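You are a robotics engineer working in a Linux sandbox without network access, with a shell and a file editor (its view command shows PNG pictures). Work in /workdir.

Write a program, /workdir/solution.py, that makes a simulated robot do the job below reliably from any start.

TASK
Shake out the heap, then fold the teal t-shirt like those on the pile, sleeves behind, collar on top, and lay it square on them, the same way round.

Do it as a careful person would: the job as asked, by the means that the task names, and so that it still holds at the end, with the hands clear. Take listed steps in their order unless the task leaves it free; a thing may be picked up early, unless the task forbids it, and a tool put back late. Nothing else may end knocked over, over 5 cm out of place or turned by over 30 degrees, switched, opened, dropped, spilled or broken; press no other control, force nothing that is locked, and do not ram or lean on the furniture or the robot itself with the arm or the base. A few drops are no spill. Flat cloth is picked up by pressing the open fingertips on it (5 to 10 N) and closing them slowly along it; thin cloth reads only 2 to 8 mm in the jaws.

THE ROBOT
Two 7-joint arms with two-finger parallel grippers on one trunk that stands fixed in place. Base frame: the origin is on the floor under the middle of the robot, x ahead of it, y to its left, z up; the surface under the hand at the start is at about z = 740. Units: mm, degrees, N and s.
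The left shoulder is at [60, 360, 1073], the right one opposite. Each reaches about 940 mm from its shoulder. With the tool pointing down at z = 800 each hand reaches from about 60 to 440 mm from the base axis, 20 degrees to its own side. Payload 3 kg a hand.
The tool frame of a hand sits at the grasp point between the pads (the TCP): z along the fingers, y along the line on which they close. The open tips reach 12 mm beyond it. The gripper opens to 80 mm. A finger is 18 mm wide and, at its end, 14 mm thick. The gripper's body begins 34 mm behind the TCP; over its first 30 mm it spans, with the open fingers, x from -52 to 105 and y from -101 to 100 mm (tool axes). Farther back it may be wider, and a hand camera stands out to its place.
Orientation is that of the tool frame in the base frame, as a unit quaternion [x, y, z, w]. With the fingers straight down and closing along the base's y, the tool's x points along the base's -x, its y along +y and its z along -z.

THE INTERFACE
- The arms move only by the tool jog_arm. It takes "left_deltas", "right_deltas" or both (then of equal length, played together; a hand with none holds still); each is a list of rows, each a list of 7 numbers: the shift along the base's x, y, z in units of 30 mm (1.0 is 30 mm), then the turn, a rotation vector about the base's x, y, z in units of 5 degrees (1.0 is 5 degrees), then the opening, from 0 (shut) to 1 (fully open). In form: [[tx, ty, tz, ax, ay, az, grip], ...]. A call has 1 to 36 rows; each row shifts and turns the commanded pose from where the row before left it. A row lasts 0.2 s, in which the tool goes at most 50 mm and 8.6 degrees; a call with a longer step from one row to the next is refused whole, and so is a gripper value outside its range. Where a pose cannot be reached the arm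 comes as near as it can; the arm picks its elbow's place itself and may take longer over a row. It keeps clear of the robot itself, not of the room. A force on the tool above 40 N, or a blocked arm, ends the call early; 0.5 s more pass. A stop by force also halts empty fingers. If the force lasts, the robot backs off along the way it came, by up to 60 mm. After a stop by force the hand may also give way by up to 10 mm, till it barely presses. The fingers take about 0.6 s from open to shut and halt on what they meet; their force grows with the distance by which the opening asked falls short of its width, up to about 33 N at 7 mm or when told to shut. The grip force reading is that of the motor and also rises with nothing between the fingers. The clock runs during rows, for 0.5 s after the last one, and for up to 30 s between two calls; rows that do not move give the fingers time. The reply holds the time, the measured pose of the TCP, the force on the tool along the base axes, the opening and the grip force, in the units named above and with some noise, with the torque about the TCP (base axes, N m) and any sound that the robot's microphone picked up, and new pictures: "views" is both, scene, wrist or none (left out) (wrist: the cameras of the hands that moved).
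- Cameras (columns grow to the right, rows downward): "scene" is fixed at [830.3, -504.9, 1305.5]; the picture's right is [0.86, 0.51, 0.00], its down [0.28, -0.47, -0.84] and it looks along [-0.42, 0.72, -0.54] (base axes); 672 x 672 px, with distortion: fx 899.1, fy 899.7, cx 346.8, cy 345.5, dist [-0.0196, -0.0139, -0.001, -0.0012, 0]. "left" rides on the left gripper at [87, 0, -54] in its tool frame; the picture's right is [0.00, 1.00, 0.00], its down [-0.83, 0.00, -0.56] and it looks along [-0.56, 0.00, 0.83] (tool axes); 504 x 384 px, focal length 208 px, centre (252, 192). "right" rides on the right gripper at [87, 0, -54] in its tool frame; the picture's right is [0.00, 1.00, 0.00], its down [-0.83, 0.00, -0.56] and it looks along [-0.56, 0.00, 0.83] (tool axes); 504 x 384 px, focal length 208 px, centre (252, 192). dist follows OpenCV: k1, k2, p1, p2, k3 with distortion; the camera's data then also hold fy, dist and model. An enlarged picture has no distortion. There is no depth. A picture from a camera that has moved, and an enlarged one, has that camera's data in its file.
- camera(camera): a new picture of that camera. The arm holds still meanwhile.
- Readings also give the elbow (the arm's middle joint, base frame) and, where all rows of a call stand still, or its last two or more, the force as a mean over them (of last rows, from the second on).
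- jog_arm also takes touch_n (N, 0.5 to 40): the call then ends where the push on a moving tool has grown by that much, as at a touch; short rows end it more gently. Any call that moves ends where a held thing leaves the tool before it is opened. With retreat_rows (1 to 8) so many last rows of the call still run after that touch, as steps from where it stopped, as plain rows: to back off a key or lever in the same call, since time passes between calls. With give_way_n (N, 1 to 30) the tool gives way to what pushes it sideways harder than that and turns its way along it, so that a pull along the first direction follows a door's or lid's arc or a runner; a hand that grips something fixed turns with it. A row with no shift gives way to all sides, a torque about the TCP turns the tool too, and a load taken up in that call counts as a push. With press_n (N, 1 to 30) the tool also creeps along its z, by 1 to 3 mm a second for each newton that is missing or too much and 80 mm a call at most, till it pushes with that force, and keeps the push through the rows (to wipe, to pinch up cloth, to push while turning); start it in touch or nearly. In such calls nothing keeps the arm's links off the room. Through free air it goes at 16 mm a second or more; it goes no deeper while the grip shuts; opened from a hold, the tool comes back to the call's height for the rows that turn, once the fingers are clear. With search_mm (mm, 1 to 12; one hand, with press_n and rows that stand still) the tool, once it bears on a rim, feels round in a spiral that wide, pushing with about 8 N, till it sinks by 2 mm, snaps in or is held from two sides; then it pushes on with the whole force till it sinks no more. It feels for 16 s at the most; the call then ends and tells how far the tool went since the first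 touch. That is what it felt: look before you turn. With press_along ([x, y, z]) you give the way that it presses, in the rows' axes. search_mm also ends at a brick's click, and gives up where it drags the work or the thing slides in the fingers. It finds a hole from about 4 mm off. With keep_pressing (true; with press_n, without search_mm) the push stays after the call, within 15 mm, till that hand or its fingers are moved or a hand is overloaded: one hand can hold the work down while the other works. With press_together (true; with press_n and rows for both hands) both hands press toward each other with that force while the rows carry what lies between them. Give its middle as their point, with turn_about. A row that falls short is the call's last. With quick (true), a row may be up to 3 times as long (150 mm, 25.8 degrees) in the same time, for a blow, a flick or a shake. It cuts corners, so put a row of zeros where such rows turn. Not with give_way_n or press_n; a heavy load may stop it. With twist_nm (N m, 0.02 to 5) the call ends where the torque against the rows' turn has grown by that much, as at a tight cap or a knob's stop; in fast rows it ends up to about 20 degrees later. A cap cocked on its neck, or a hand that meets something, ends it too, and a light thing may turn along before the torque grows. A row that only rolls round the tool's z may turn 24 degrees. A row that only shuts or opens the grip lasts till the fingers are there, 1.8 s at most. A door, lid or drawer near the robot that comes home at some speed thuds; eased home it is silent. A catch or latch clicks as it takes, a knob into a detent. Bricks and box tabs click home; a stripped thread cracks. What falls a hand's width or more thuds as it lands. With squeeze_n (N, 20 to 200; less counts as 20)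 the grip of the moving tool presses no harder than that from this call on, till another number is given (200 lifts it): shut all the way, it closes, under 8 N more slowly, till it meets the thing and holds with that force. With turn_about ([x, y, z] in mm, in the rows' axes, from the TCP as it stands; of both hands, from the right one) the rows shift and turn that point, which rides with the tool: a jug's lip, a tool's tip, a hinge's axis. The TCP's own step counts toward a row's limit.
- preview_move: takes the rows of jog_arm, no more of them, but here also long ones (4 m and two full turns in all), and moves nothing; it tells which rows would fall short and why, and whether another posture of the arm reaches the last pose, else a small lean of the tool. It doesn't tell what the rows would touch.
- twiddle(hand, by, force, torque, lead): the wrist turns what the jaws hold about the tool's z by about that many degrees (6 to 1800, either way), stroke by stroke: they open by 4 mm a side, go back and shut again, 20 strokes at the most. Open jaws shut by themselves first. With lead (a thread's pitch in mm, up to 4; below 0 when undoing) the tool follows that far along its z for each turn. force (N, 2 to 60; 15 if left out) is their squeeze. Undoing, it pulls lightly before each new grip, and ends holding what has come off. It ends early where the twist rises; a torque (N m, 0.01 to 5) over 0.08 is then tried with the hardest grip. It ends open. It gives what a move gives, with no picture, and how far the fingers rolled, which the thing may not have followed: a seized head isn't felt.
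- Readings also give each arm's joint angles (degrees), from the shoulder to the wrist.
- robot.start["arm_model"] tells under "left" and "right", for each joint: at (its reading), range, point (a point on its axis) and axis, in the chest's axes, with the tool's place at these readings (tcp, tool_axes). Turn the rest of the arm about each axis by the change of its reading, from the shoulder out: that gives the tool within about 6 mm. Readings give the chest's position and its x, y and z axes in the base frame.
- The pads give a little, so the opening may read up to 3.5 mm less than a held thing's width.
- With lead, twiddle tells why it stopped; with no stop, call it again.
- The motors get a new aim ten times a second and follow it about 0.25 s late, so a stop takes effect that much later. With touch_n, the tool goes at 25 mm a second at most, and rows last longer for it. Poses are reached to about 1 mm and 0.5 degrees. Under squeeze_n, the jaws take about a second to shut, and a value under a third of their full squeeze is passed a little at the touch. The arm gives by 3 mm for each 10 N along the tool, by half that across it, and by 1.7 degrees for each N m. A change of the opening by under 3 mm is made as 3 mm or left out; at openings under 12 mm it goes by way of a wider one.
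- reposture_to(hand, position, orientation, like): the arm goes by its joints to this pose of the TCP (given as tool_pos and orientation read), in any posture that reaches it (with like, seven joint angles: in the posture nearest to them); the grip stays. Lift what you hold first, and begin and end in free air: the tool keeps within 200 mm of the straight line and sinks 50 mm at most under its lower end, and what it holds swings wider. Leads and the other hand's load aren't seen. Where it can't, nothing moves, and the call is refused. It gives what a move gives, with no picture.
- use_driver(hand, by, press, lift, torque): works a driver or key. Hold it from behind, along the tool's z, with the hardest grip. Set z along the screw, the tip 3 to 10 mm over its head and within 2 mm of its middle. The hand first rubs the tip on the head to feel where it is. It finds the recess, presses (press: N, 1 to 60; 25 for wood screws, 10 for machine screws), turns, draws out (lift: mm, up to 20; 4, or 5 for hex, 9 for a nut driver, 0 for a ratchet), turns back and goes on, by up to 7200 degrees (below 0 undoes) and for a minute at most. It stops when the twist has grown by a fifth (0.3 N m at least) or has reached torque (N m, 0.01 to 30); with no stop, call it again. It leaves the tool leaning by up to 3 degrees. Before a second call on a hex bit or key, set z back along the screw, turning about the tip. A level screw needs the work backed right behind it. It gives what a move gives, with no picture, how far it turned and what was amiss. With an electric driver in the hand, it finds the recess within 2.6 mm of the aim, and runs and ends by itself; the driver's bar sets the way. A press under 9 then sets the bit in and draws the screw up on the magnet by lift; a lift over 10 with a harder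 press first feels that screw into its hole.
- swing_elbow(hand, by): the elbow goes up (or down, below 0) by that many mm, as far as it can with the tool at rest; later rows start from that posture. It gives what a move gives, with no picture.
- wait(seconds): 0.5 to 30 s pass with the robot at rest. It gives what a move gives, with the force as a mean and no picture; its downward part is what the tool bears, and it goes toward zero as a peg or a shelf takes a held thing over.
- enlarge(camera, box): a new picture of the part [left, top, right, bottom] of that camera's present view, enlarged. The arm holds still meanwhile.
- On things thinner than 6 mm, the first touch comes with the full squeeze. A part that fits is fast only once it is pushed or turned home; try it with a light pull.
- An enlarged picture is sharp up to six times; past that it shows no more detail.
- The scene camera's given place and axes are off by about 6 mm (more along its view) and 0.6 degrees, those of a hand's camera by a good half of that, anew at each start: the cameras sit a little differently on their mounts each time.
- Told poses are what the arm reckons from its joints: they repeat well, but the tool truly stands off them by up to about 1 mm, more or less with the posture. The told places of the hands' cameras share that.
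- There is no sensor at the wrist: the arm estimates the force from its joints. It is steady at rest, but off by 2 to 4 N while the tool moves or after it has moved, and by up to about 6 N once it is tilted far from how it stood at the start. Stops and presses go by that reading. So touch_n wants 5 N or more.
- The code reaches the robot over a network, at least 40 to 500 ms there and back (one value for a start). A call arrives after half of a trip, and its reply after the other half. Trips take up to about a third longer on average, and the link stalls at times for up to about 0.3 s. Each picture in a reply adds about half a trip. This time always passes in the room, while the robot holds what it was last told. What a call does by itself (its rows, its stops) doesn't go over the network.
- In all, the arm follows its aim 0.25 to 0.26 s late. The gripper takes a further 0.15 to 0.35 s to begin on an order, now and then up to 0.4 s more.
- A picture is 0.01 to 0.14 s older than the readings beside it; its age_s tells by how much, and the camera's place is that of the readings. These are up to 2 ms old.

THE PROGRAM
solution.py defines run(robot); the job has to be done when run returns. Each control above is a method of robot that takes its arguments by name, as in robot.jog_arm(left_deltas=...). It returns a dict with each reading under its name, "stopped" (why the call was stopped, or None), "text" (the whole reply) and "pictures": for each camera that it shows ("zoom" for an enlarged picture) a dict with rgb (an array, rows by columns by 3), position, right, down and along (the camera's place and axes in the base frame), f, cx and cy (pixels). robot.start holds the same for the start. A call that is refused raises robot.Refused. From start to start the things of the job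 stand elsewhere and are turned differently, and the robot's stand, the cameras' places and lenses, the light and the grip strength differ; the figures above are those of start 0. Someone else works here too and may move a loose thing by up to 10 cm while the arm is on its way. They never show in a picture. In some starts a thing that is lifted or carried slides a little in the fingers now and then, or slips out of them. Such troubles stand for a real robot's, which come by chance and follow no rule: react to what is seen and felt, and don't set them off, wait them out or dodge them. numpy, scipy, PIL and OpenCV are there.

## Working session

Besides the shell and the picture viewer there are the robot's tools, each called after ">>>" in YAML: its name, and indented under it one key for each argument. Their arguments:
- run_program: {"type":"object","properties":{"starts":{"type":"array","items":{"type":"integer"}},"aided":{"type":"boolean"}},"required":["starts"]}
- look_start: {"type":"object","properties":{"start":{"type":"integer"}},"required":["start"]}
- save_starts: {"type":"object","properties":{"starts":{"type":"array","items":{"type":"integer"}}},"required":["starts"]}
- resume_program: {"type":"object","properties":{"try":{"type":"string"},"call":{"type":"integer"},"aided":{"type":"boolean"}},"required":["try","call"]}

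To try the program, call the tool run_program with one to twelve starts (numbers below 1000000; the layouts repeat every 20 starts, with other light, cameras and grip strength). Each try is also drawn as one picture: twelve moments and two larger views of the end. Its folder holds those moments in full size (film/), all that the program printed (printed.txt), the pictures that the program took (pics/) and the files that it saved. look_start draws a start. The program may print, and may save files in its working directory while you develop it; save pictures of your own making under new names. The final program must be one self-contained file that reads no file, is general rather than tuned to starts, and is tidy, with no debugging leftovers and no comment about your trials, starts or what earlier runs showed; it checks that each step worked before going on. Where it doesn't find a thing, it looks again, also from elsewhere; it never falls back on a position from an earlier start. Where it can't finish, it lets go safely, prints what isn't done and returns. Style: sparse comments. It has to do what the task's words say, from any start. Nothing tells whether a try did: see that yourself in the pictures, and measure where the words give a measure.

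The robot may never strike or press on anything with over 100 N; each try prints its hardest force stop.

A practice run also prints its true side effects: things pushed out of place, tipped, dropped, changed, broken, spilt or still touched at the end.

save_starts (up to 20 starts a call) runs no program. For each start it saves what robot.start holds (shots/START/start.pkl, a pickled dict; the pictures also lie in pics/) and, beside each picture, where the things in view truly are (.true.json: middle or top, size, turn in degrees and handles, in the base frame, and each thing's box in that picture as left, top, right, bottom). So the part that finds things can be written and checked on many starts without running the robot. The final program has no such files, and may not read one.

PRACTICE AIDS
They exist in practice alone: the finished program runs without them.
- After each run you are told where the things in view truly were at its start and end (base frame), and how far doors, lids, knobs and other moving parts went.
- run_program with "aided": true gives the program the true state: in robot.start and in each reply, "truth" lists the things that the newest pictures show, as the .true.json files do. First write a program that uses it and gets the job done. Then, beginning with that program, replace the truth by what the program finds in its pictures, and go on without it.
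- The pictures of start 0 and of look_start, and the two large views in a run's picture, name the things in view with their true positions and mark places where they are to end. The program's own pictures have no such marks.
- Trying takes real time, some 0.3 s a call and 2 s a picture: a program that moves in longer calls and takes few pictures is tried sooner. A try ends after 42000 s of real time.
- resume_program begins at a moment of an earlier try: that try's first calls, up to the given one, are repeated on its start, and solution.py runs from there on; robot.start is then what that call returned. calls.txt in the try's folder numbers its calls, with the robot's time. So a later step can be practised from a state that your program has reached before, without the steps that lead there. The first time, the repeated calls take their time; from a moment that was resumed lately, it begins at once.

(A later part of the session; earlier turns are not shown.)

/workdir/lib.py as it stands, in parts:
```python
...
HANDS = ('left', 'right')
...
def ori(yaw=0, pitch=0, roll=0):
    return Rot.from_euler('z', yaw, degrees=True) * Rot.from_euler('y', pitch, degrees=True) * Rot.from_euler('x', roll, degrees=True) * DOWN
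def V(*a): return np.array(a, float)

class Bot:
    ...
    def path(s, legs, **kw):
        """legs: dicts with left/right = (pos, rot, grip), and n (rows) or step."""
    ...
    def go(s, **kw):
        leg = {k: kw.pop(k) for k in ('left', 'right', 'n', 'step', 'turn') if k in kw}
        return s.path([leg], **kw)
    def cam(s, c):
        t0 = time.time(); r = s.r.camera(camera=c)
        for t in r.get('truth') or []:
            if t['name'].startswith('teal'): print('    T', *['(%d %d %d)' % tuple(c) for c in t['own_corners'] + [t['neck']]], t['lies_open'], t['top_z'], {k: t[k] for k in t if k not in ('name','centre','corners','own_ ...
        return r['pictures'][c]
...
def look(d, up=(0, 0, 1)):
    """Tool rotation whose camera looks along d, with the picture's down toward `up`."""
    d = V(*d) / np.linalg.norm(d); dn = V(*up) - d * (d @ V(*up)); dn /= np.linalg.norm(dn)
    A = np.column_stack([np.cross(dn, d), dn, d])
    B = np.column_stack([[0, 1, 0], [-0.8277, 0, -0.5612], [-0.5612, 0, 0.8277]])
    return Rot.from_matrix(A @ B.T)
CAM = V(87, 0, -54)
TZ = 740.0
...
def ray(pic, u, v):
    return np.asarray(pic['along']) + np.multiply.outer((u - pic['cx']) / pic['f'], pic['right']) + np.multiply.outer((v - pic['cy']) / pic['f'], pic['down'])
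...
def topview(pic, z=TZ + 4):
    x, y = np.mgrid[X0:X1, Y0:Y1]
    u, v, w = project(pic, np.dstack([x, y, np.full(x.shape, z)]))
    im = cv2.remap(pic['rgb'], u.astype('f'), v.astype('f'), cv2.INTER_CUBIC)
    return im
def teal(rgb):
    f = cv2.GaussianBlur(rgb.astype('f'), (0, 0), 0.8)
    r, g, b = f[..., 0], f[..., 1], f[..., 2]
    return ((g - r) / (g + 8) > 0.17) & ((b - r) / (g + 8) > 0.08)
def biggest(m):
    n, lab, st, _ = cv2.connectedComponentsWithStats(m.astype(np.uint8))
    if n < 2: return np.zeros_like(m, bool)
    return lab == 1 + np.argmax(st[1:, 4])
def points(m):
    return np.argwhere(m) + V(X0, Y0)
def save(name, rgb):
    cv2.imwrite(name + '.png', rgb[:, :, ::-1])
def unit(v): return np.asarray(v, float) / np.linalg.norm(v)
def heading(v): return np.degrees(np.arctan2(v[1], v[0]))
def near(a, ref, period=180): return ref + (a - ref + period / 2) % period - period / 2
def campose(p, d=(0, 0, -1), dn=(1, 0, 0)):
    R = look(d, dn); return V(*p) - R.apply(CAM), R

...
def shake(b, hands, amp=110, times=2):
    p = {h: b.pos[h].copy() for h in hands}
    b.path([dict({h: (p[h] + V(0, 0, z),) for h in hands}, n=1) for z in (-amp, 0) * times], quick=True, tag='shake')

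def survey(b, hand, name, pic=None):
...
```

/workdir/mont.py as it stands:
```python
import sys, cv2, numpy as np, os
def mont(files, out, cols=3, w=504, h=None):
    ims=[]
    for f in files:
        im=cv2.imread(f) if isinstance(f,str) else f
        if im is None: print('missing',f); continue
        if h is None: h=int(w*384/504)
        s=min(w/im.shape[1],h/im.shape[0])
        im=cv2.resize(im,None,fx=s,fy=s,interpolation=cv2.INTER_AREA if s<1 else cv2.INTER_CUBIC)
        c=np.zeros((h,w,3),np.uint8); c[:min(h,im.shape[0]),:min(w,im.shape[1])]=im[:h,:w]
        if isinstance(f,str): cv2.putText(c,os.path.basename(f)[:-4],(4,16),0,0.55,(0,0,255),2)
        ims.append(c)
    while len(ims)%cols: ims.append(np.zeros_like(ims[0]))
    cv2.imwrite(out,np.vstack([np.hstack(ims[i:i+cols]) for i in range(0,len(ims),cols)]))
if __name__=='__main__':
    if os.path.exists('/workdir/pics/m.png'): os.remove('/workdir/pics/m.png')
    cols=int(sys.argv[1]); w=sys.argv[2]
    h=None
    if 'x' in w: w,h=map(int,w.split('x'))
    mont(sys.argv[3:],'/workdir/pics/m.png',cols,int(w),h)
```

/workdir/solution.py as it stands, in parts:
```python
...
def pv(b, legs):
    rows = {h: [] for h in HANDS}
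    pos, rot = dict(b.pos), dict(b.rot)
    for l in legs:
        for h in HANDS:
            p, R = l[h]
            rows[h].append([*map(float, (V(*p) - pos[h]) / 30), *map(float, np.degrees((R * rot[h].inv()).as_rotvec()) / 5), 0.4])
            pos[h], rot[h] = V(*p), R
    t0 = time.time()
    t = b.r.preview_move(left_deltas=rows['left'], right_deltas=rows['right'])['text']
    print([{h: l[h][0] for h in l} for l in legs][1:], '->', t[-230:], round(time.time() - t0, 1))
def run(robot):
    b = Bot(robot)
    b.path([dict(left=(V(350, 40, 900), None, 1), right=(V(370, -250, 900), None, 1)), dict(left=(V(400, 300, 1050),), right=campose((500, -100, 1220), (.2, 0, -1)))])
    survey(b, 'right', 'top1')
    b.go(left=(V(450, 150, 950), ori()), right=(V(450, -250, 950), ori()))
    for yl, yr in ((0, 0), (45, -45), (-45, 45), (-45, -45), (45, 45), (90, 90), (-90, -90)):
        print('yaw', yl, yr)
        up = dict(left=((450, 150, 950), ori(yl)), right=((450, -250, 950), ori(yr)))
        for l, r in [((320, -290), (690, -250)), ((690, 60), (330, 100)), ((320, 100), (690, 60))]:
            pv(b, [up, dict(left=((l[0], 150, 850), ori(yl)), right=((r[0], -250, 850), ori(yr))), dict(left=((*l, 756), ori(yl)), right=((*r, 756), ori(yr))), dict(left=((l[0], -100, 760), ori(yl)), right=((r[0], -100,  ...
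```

View /workdir/pics/m.png

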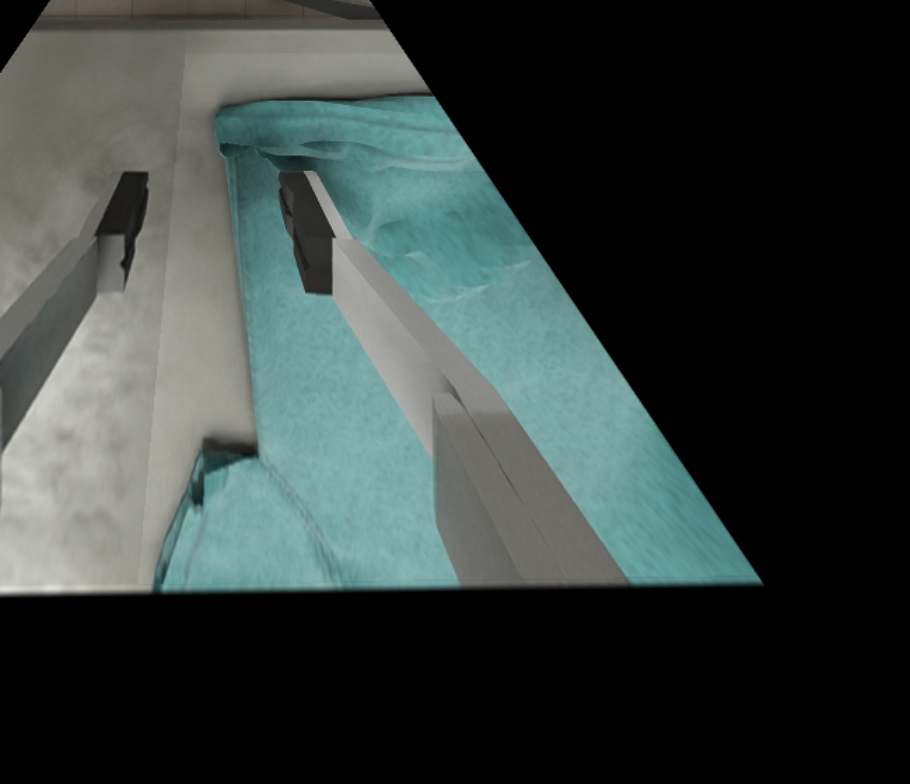

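```bash
cd /workdir; python3 - <<'EOF'
s=open('solution.py').read()
s=s.replace("b.path([dict(left=(V(350, 40, 900), None, 1), right=(V(370, -250, 900), None, 1)),","b.path([dict(left=(V(330, 40, 800), None, 1), right=(V(345, -240, 800), None, 1)), dict(left=(V(350, 40, 900), None, 1), right=(V(390, -230, 900), None, 1)),")
s=s.replace("    print([{h: l[h][0] for h in l} for l in legs][1:], '->', t[-230:], round(time.time() - t0, 1))","    print(legs[2]['left'][0][:2], legs[2]['right'][0][:2], '->', t[:110].replace('\\n', ' '))")
s=s.replace("((0, 0), (45, -45), (-45, 45), (-45, -45), (45, 45), (90, 90), (-90, -90))","((0, 0), (-45, 45), (-90, 90))")
open('solution.py','w').write(s)
EOF
```

```text
(no output)
```

>>> resume_program:
  try: "009_start0"
  call: 57
  aided: true

```text
start 0: the program ran to its end; ended at 153 s after 14 calls; force stops 0; side effects: none; picture: runs/011_start0/film.png
truly, at the start (base frame, mm): teal t-shirt middle [487.0, -159.0, 772.0], its own corners (two of the hem, then the upper outer ends) [[566.0, -155.0, 741.0], [494.0, -163.0, 741.0], [438.0, -61.0, 741.0], [542.0, -236.0, 741.0]], the middle of its top edge [403.0, -137.0, 745.0], 20% lying open
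truly, at the end (base frame, mm): teal t-shirt middle [496.0, -67.0, 746.0], its own corners (two of the hem, then the upper outer ends) [[329.0, -244.0, 758.0], [320.0, 42.0, 772.0], [589.0, 125.0, 744.0], [648.0, -284.0, 748.0]], the middle of its top edge [658.0, -27.0, 742.0], 83% lying open; folded orange t-shirt middle [461.0, -568.0, 779.0], turned -74.0 degrees; folded yellow t-shirt middle [465.0, -560.0, 758.0], turned -76.0 degrees; beige laundry board middle [465.0, -562.0, 744.0], turned -75.0 degrees
[] t=148 (2) |l 399 300 1051.4 F 0 -2 0 w80.2 |r 560 -101 1137.6 F -1 -1 2 w80.2
    T (329 -244 758) (320 42 772) (589 125 744) (648 -284 748) (658 -27 742) 0.83 779.0 {}
[] t=152 (2) |l 449 150 951.6 F -0 -3 -1 w80.2 |r 451 -250 950.6 F -1 1 2 w80.2
yaw 0 0
(320, -290) (690, -250) -> every row is in reach
(690, 60) (330, 100) -> every row is in reach
(320, 100) (690, 60) -> every row is in reach
yaw -45 45
(320, -290) (690, -250) -> every row is in reach
(690, 60) (330, 100) -> every row is in reach
(320, 100) (690, 60) -> every row is in reach
yaw -90 90
(320, -290) (690, -250) -> every row is in reach
(690, 60) (330, 100) -> every row is in reach
(320, 100) (690, 60) -> every row is in reach
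```

```bash
cd /workdir/runs/011_start0; python3 -c "
import cv2
im=cv2.imread(f'top1.png')[40:600,400:1050]; cv2.imwrite(f'/workdir/pics/m.png',cv2.resize(im,None,fx=1.4,fy=1.4))"
```

```text
(no output)
```

View /workdir/pics/m.png

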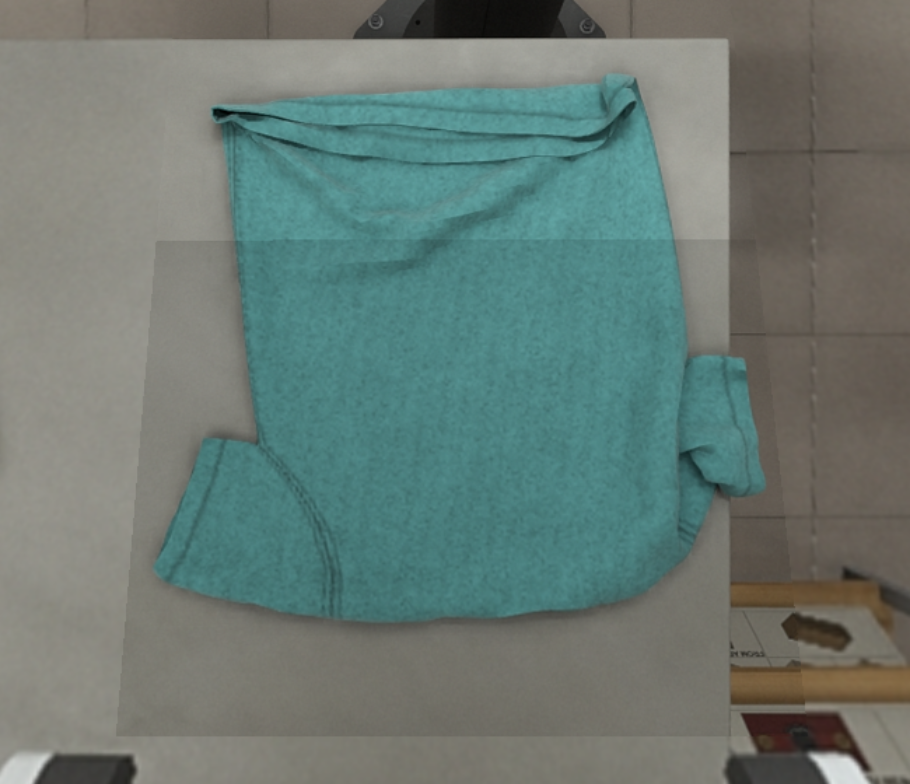

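```bash
cd /workdir; cat > tv.py <<'EOF'
import sys, cv2, numpy as np, os
def tv(f, box=(240, 800, -400, 200), s=1.0, label=None):
    im = cv2.imread(f) if isinstance(f, str) else f
    if im is None: return np.zeros((int((box[1]-box[0])*s), int((box[3]-box[2])*s), 3), np.uint8)
    x0, x1, y0, y1 = box
    im = cv2.resize(im[x0-200:x1-200, y0+800:y1+800], None, fx=s, fy=s, interpolation=cv2.INTER_CUBIC if s > 1 else cv2.INTER_AREA)
    for x in range(-(-x0//100)*100, x1, 100):
        cv2.putText(im, str(x), (0, int((x-x0)*s)+4), 0, 0.35, (0,255,255), 1)
        for y in range(-(-y0//100)*100, y1, 100):
            cv2.drawMarker(im, (int((y-y0)*s), int((x-x0)*s)), (0,255,255), cv2.MARKER_CROSS, 5, 1)
    for y in range(-(-y0//100)*100, y1, 100): cv2.putText(im, str(y), (int((y-y0)*s)-12, im.shape[0]-3), 0, 0.35, (0,255,255), 1)
    if label or isinstance(f, str): cv2.putText(im, label or f.replace('runs/','').replace('_start','_')[:-4][-28:], (30, 12), 0, 0.45, (0,0,255), 1)
    return im
def grid(ims, cols, out='/workdir/pics/m.png'):
    ims = list(ims)
    while len(ims) % cols: ims.append(np.zeros_like(ims[0]))
    cv2.imwrite(out, np.vstack([np.hstack(ims[i:i+cols]) for i in range(0, len(ims), cols)]))
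if __name__ == '__main__':
    a = sys.argv[1:]; box = (240, 800, -400, 200)
    if ',' in a[0]: box = tuple(map(int, a.pop(0).split(',')))
    cols, s = int(a[0]), float(a[1])
    grid([tv(f, box, s) for f in a[2:]], min(cols, len(a) - 2))
EOF
python3 tv.py 300,640,-360,160 1 1.4 runs/006_start0/top1.png
```

```text
(no output)
```

View /workdir/pics/m.png

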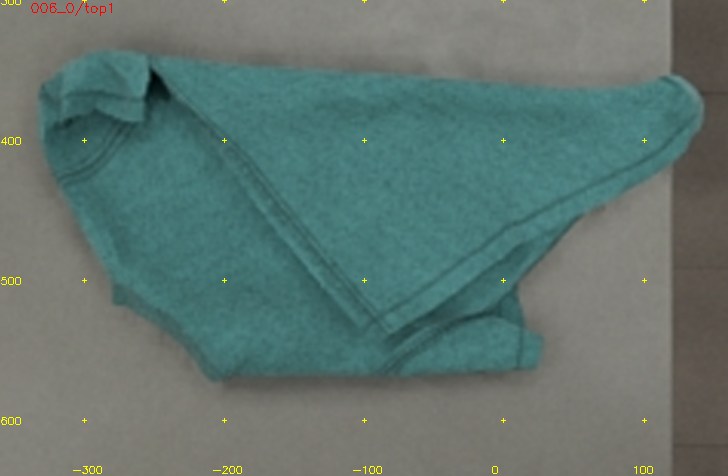

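```bash
cd /workdir; cat >> lib.py <<'EOF'

def pinch2(b, tg, opening=0.5, press=7, steps=(0.25, 0), views='none'):
    b.path([{h: (V(*p, TZ + 70), R, opening) for h, (p, R) in tg.items()},
            dict({h: (V(*p, TZ + 21),) for h, (p, R) in tg.items()}, step=25)], tag='above')
    b.go(**{h: () for h in tg}, n=4, press_n=press, tag='press', views=views)
    return b.path([dict({h: (None, None, g) for h in tg}, n=1) for g in steps], press_n=press, tag='close', views=views)
def tilt(R, a, axis=(0, 1, 0)):
    return Rot.from_rotvec(np.radians(a) * unit(axis)) * R
EOF
cat > solution.py <<'EOF'
import sys; sys.path.insert(0, '/workdir')
from lib import *
def run(robot):
    b = Bot(robot)
    Rl, Rr = ori(-128, -12), ori(52, -12)
    b.go(left=(V(570, -120, 900), Rl), right=(V(470, -300, 900), Rr))
    pinch2(b, {'left': (V(561, -165), Rl), 'right': (V(476, -290), Rr)}, views='wrist')
    Rl, Rr = ori(-90, -12), ori(90, -12)
    y = -90
    def both(x, z, t, g=None, d=80, **k): return dict(left=(V(x, y + d, z), tilt(Rl, t), g), right=(V(x, y - d, z), tilt(Rr, t), g), **k)
    b.path([dict(left=(V(561, -165, 800),), right=(V(476, -290, 800),), step=25), both(600, 1220, -20)], tag='lift', views='both')
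    shake(b, HANDS, 145, 2)
    b.path([both(760, 1185, -35), both(760, 1185, -35, n=2)], views='both')
    b.path([both(720, 1150, -30, step=30), both(360, 800, 25, step=40), both(325, 762, 35, step=25)], views='both')
    b.path([both(325, 762, 35, 0.4, n=1), both(305, 800, 35, 0.4), both(380, 900, 0, 1), dict(left=(V(400, 300, 1050), ori()), right=campose((500, -100, 1220), (.2, 0, -1)))])
    survey(b, 'right', 'top1')
EOF
```

```text
(no output)
```

>>> resume_program:
  try: "006_start0"
  call: 18
  aided: true

```text
start 0: the program ran to its end; ended at 82 s after 12 calls; force stops 0; side effects: none; picture: runs/012_start0/film.png
truly, at the start (base frame, mm): teal t-shirt middle [487.0, -159.0, 772.0], its own corners (two of the hem, then the upper outer ends) [[566.0, -155.0, 741.0], [494.0, -163.0, 741.0], [438.0, -61.0, 741.0], [542.0, -236.0, 741.0]], the middle of its top edge [403.0, -137.0, 745.0], 20% lying open
truly, at the end (base frame, mm): teal t-shirt middle [485.0, -94.0, 747.0], its own corners (two of the hem, then the upper outer ends) [[697.0, -184.0, 742.0], [666.0, 34.0, 742.0], [456.0, 63.0, 749.0], [390.0, -195.0, 745.0]], the middle of its top edge [327.0, -93.0, 744.0], 76% lying open
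[] t=52 (3) |l 570 -120 900.5 F -1 -1 0 w79.4 |r 470 -300 901.1 F -2 1 -0 w80.2
[above] t=55 (5) |l 561 -165 762.1 F 0 -1 0 w39.5 |r 476 -290 762.6 F -2 0 2 w39.9
[press] t=56 (9) |l 561 -166 757.0 F -1 -0 6 w39.9 |r 477 -290 758.8 F -2 2 1 w39.9
    T (534 -87 759) (376 131 735) (493 -8 741) (366 -298 763) (539 -232 745) 0.53 776.0 {}
[close] t=63 (46) |l 560 -167 757.0 F -0 -0 8 w2.7 |r 477 -289 757.3 F -0 -1 7 w1.9
    T (544 -98 758) (391 128 736) (503 -20 741) (373 -303 763) (539 -237 744) 0.51 777.0 {}
[lift] t=67 (30) |l 600 -9 1217.0 F -0 -2 -0 w2.7 |r 600 -172 1218.3 F -2 0 1 w1.9
    T (572 -174 803) (562 6 817) (599 58 1050) (556 -191 1066) (622 -90 1208) 0.14 1217.0 {}
[shake] t=69 (10) |l 604 -4 1213.6 F 3 1 -2 w2.7 |r 602 -170 1216.6 F -0 3 -2 w1.9
[] t=71 (17) |l 756 -15 1188.1 F 1 -2 -1 w2.7 |r 760 -171 1183.9 F -4 2 -1 w1.9
    T (761 -184 766) (761 38 787) (735 15 1014) (717 -171 1026) (782 -93 1175) 0.12 1189.0 {}
[] t=76 (31) |l 321 -15 767.5 F 0 -1 6 w2.7 |r 327 -170 764.6 F -1 -1 17 w1.9
    T (697 -184 742) (666 34 742) (453 60 753) (391 -194 743) (337 -93 750) 0.75 774.0 {}
[] t=82 (23) |l 399 301 1047.7 F 1 -2 0 w79.8 |r 559 -101 1135.2 F -0 1 3 w79.8
    T (697 -184 742) (666 34 742) (456 63 749) (390 -195 745) (327 -93 744) 0.76 775.0 {}
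```

```bash
cd /workdir; R=runs/012_start0; python3 tv.py 1 1 $R/top1.png; cp pics/m.png /tmp/a.png; python3 mont.py 3 520x480 /tmp/a.png $(ls $R/pics/*right.png | sed -n '3p;5p') $(ls $R/pics/*left.png | sed -n '3p') $(ls $R/pics/*scene.png | sed -n '3,4p')
```

```text
(no output)
```

View /workdir/pics/m.png

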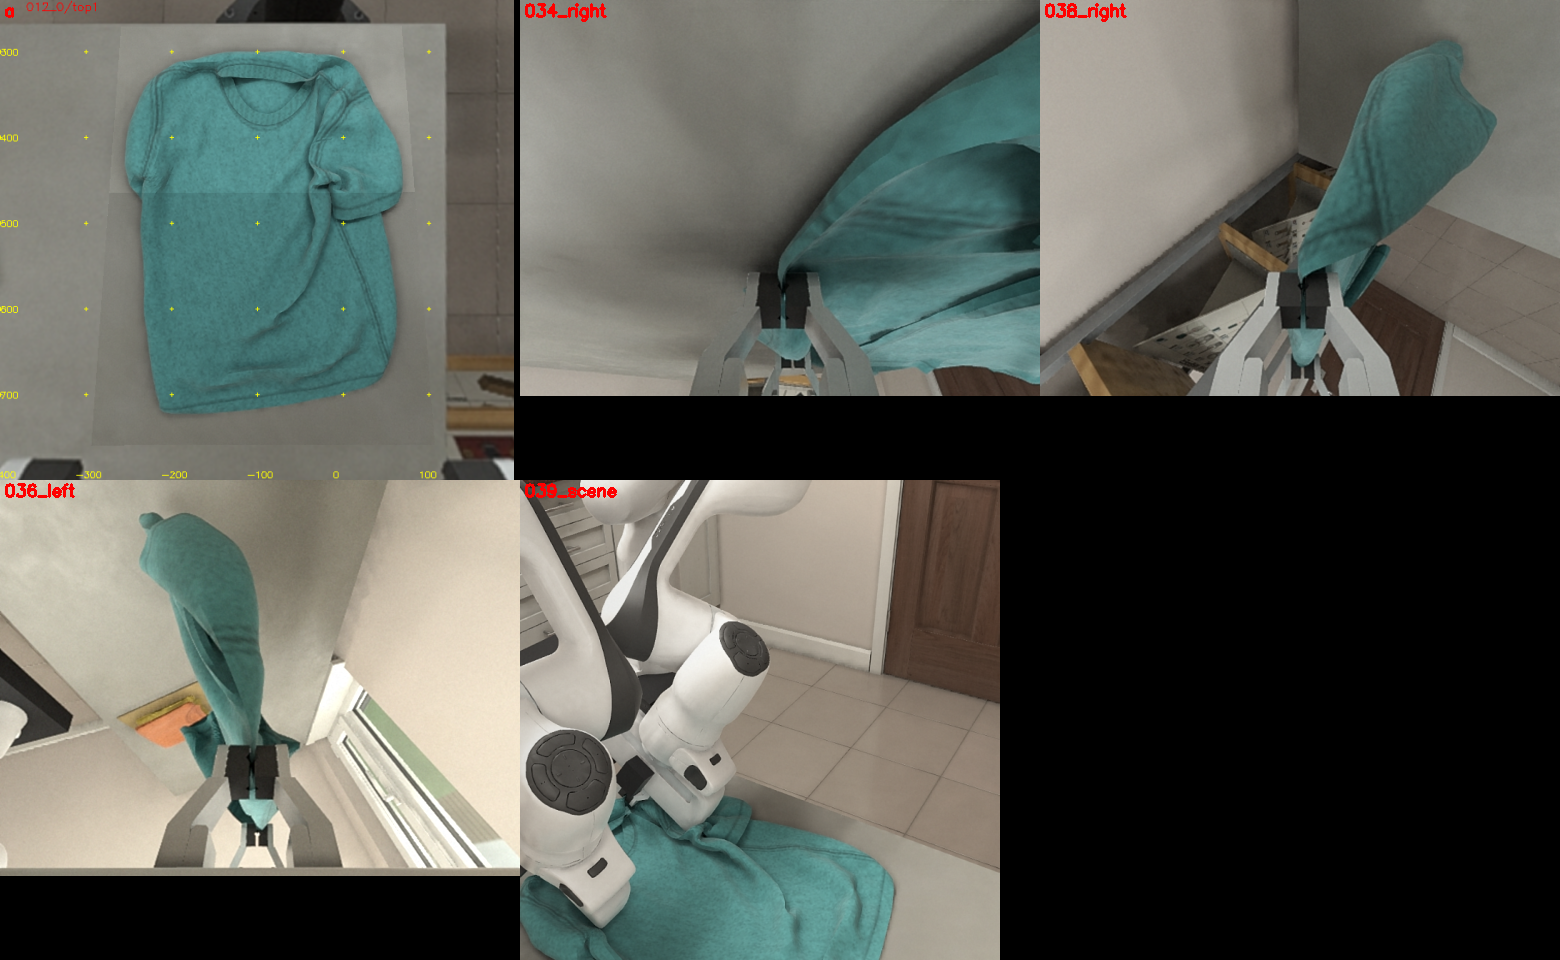

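```bash
cd /workdir; cat >> lib.py <<'EOF'

START = int(os.getcwd().split('start')[-1]) if 'start' in os.getcwd() else 0
def truth(b):
    for t in b.last.get('truth') or []:
        if t['name'].startswith('teal'): return np.array(t['own_corners'] + [t['neck']])
def grab(b, tg, opening=0.5, plain=True, views='none'):
    b.path([{h: (V(*p, TZ + 130), R, opening) for h, (p, R) in tg.items()},
            {h: (V(*p, TZ + 40),) for h, (p, R) in tg.items()},
            dict({h: (V(*p, TZ + 20),) for h, (p, R) in tg.items()}, n=1)], tag='above')
    b.go(**{h: () for h in tg}, n=3, press_n=7, tag='press')
    if not plain:
        return b.path([dict({h: (None, None, g) for h in tg}, n=1) for g in (.25, 0)], press_n=7, tag='close', views=views)
    z = {h: b.pos[h][2] - max(0, 7 - b.last[h + '_ft_force'][2]) * .3 - 1.5 for h in tg}
    return b.path([dict({h: (V(*tg[h][0], z[h]),) for h in tg}, n=1), dict({h: (V(*tg[h][0], z[h] - 1), None, 0.18) for h in tg}, n=3), dict({h: (V(*tg[h][0], z[h] - 1.2), None, 0) for h in tg}, n=1), dict({h: () for h in tg}, n=2)], tag='close', views=views)
PARK = (V(420, 300, 1050), ori(), 1)
OVER = campose((500, -100, 1220), (.2, 0, -1))
nsurvey = [0]
def overview(b, name=None):
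    r = b.go(left=PARK, right=(*OVER, 1), views='none', tag='over')
    r = b.r.camera(camera='right'); b.last = dict(b.last, truth=r.get('truth'))
    name = name or f'top{nsurvey[0]}'; nsurvey[0] += 1
    im = survey(b, 'right', name, r['pictures']['right'])
    T = truth(b)
    if T is not None: np.save(name + '.npy', T); print('   ', name, T.astype(int).tolist())
    return im
EOF
cat > solution.py <<'EOF'
import sys; sys.path.insert(0, '/workdir')
from lib import *
rng = np.random.default_rng(START)
YC = -95
def side_view(b, z):
    R = look((0, -1, -0.15))
    return (V(450, 390, z) - R.apply(CAM), R, 1)
def diagonal(b):
    im = overview(b)
    P = points(biggest(teal(im))); c = P.mean(0)
    if START % 3 == 0: tip = P[np.argmax(np.linalg.norm(P - c, axis=1))]
    else:
        a = rng.uniform(0, 6.28); tip = P[np.argmax((P - c) @ V(np.cos(a), np.sin(a)))]
    for k in range(4):
        q = P[np.linalg.norm(P - tip, axis=1) < 30].mean(0)
        a = near(heading(tip - c) + 90, 20)
        b.go(right=(V(*q, 950), ori(a), .5), left=side_view(b, 920))
        grab(b, {'right': (q, ori(a))})
        b.path([dict(right=(V(*q, 900),)), dict(right=(V(450, -30, 1290), ori(0, -15)))], tag='lift')
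        shake(b, ['right'], 140, 2)
        pic = b.cam('left')
        m = biggest(teal(pic['rgb'])); v, u = np.nonzero(m)
        d = ray(pic, u, v); W = pic['position'] + d * ((-30 - pic['position'][1]) / d[:, 1])[:, None]
        low = W[np.argmin(W[:, 2])]; L = 1290 - low[2]
        print('hang', L, low)
        dx = 450 - low[0]
        if L > 410 or k == 3: break
        b.path([dict(right=(V(450 + dx, 20, TZ + L + 20),)), dict(right=(V(450 + dx, 20 - L * .85, TZ + 80), ori()), step=40), dict(right=(None, None, 1), n=1), dict(right=(V(450 + dx, 20 - L * .85, TZ + 200),))], tag='drop')
        im = overview(b)
        P = points(biggest(teal(im))); c = P.mean(0); tip = P[np.argmax(P[:, 1])]
    b.path([dict(right=(V(450 + dx, -20, TZ + L + 15),)), dict(right=(V(450 + dx, -250, TZ + L - 170), ori()), left=(*campose((450, 40, 1080), (0, -.15, -1)), .5), step=35)], tag='tiplay')
    im = topview(b.cam('left')); save(f'tip{k}', im)
    P = points(biggest(teal(im))); tip = P[np.argmax(P[:, 1])]
    q = P[np.linalg.norm(P - tip, axis=1) < 30].mean(0)
    grab(b, {'left': (q, ori())})
    w = (L - 25) / 2
    def both(x, z, t, g=None, **k): return dict(left=(V(x, YC - 15 + w, z), ori(0, t), g), right=(V(x, YC - 15 - w, z), ori(0, t), g), **k)
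    b.path([dict(left=(V(*q, 830),)), both(560, 1100, -15)], tag='stretch')
    shake(b, HANDS, 120, 2)
    b.path([both(700, 1070, -20), both(700, 1070, -20, n=2), both(660, 1040, -20, step=35), both(375, 770, 0, step=40), both(375, 770, 0, .6, n=1), both(385, 900, 0, 1)], tag='lay')

def hold_lay(b, pl, pr, Rl, Rr, length, away, slack=0, opening=.5, step=40):
    b.go(left=(V(*pl, 950), Rl, opening), right=(V(*pr, 950), Rr, opening))
    grab(b, {'left': (pl, Rl), 'right': (pr, Rr)}, opening, views='wrist')
    turn = Rot.from_euler('z', 90 - heading(pl - pr), degrees=True)
    Rl, Rr = turn * Rl, turn * Rr
    w = (np.linalg.norm(pl - pr) - slack) / 2
    def both(x, z, t, g=None, **k): return dict(left=(V(x, YC + w, z), tilt(Rl, t), g), right=(V(x, YC - w, z), tilt(Rr, t), g), **k)
    H = TZ + length
    b.path([dict(left=(V(*pl, 800),), right=(V(*pr, 800),)), both(520, H + 150, -10)], tag='lift')
    shake(b, HANDS, 130, 2)
    if away:
        b.path([both(290, H + 50, 15), both(290, H + 50, 15, n=3), both(330, H + 10, 15, step=step), both(700, 785, -10, step=step), both(725, 763, -10, step=25)], tag='lay')
        b.path([both(725, 763, -10, .4, n=1), both(755, 765, -12, .4, step=20), both(700, 900, -10, 1)], tag='release')
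    else:
        b.path([both(770, H + 50, -35), both(770, H + 50, -35, n=3), both(735, H + 10, -30, step=step), both(360, 785, 12, step=step), both(335, 763, 15, step=25)], tag='lay')
        b.path([both(335, 763, 15, .4, n=1), both(305, 765, 15, .4, step=20), both(380, 900, 10, 1)], tag='release')

def run(robot):
    b = Bot(robot)
    diagonal(b)
    im = overview(b); T = truth(b)[:, :2]
    P = points(biggest(teal(im))); c = P.mean(0)
    ends = sorted(T[2:4], key=lambda p: -p[1]); q = []
    for e in ends:
        e = P[np.argmin(np.linalg.norm(P - e, axis=1))]
        q.append(P[np.linalg.norm(P - e, axis=1) < 30].mean(0))
    a = heading(q[0] - q[1]) - 90
    hold_lay(b, q[0], q[1], ori(a), ori(a), 330, False)
    im = overview(b)
    P = points(biggest(teal(im)))
    cl, cr = P[np.argmax(P @ V(1, .8))], P[np.argmax(P @ V(1, -.8))]
    t = unit(cl - cr); n = V(t[1], -t[0]); a = heading(n)
    mode = START % 2
    if mode == 0: pl, pr, Rl, Rr = cl - 8 * n - 14 * t, cr - 8 * n + 14 * t, ori(a - 90), ori(a + 90)
    else: pl, pr, Rl, Rr = cl - 12 * n - 12 * t, cr - 12 * n + 12 * t, ori(a - 45), ori(a + 45)
    hold_lay(b, pl, pr, Rl, Rr, 420, START % 4 >= 2)
    overview(b)
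EOF
```

```text
(no output)
```

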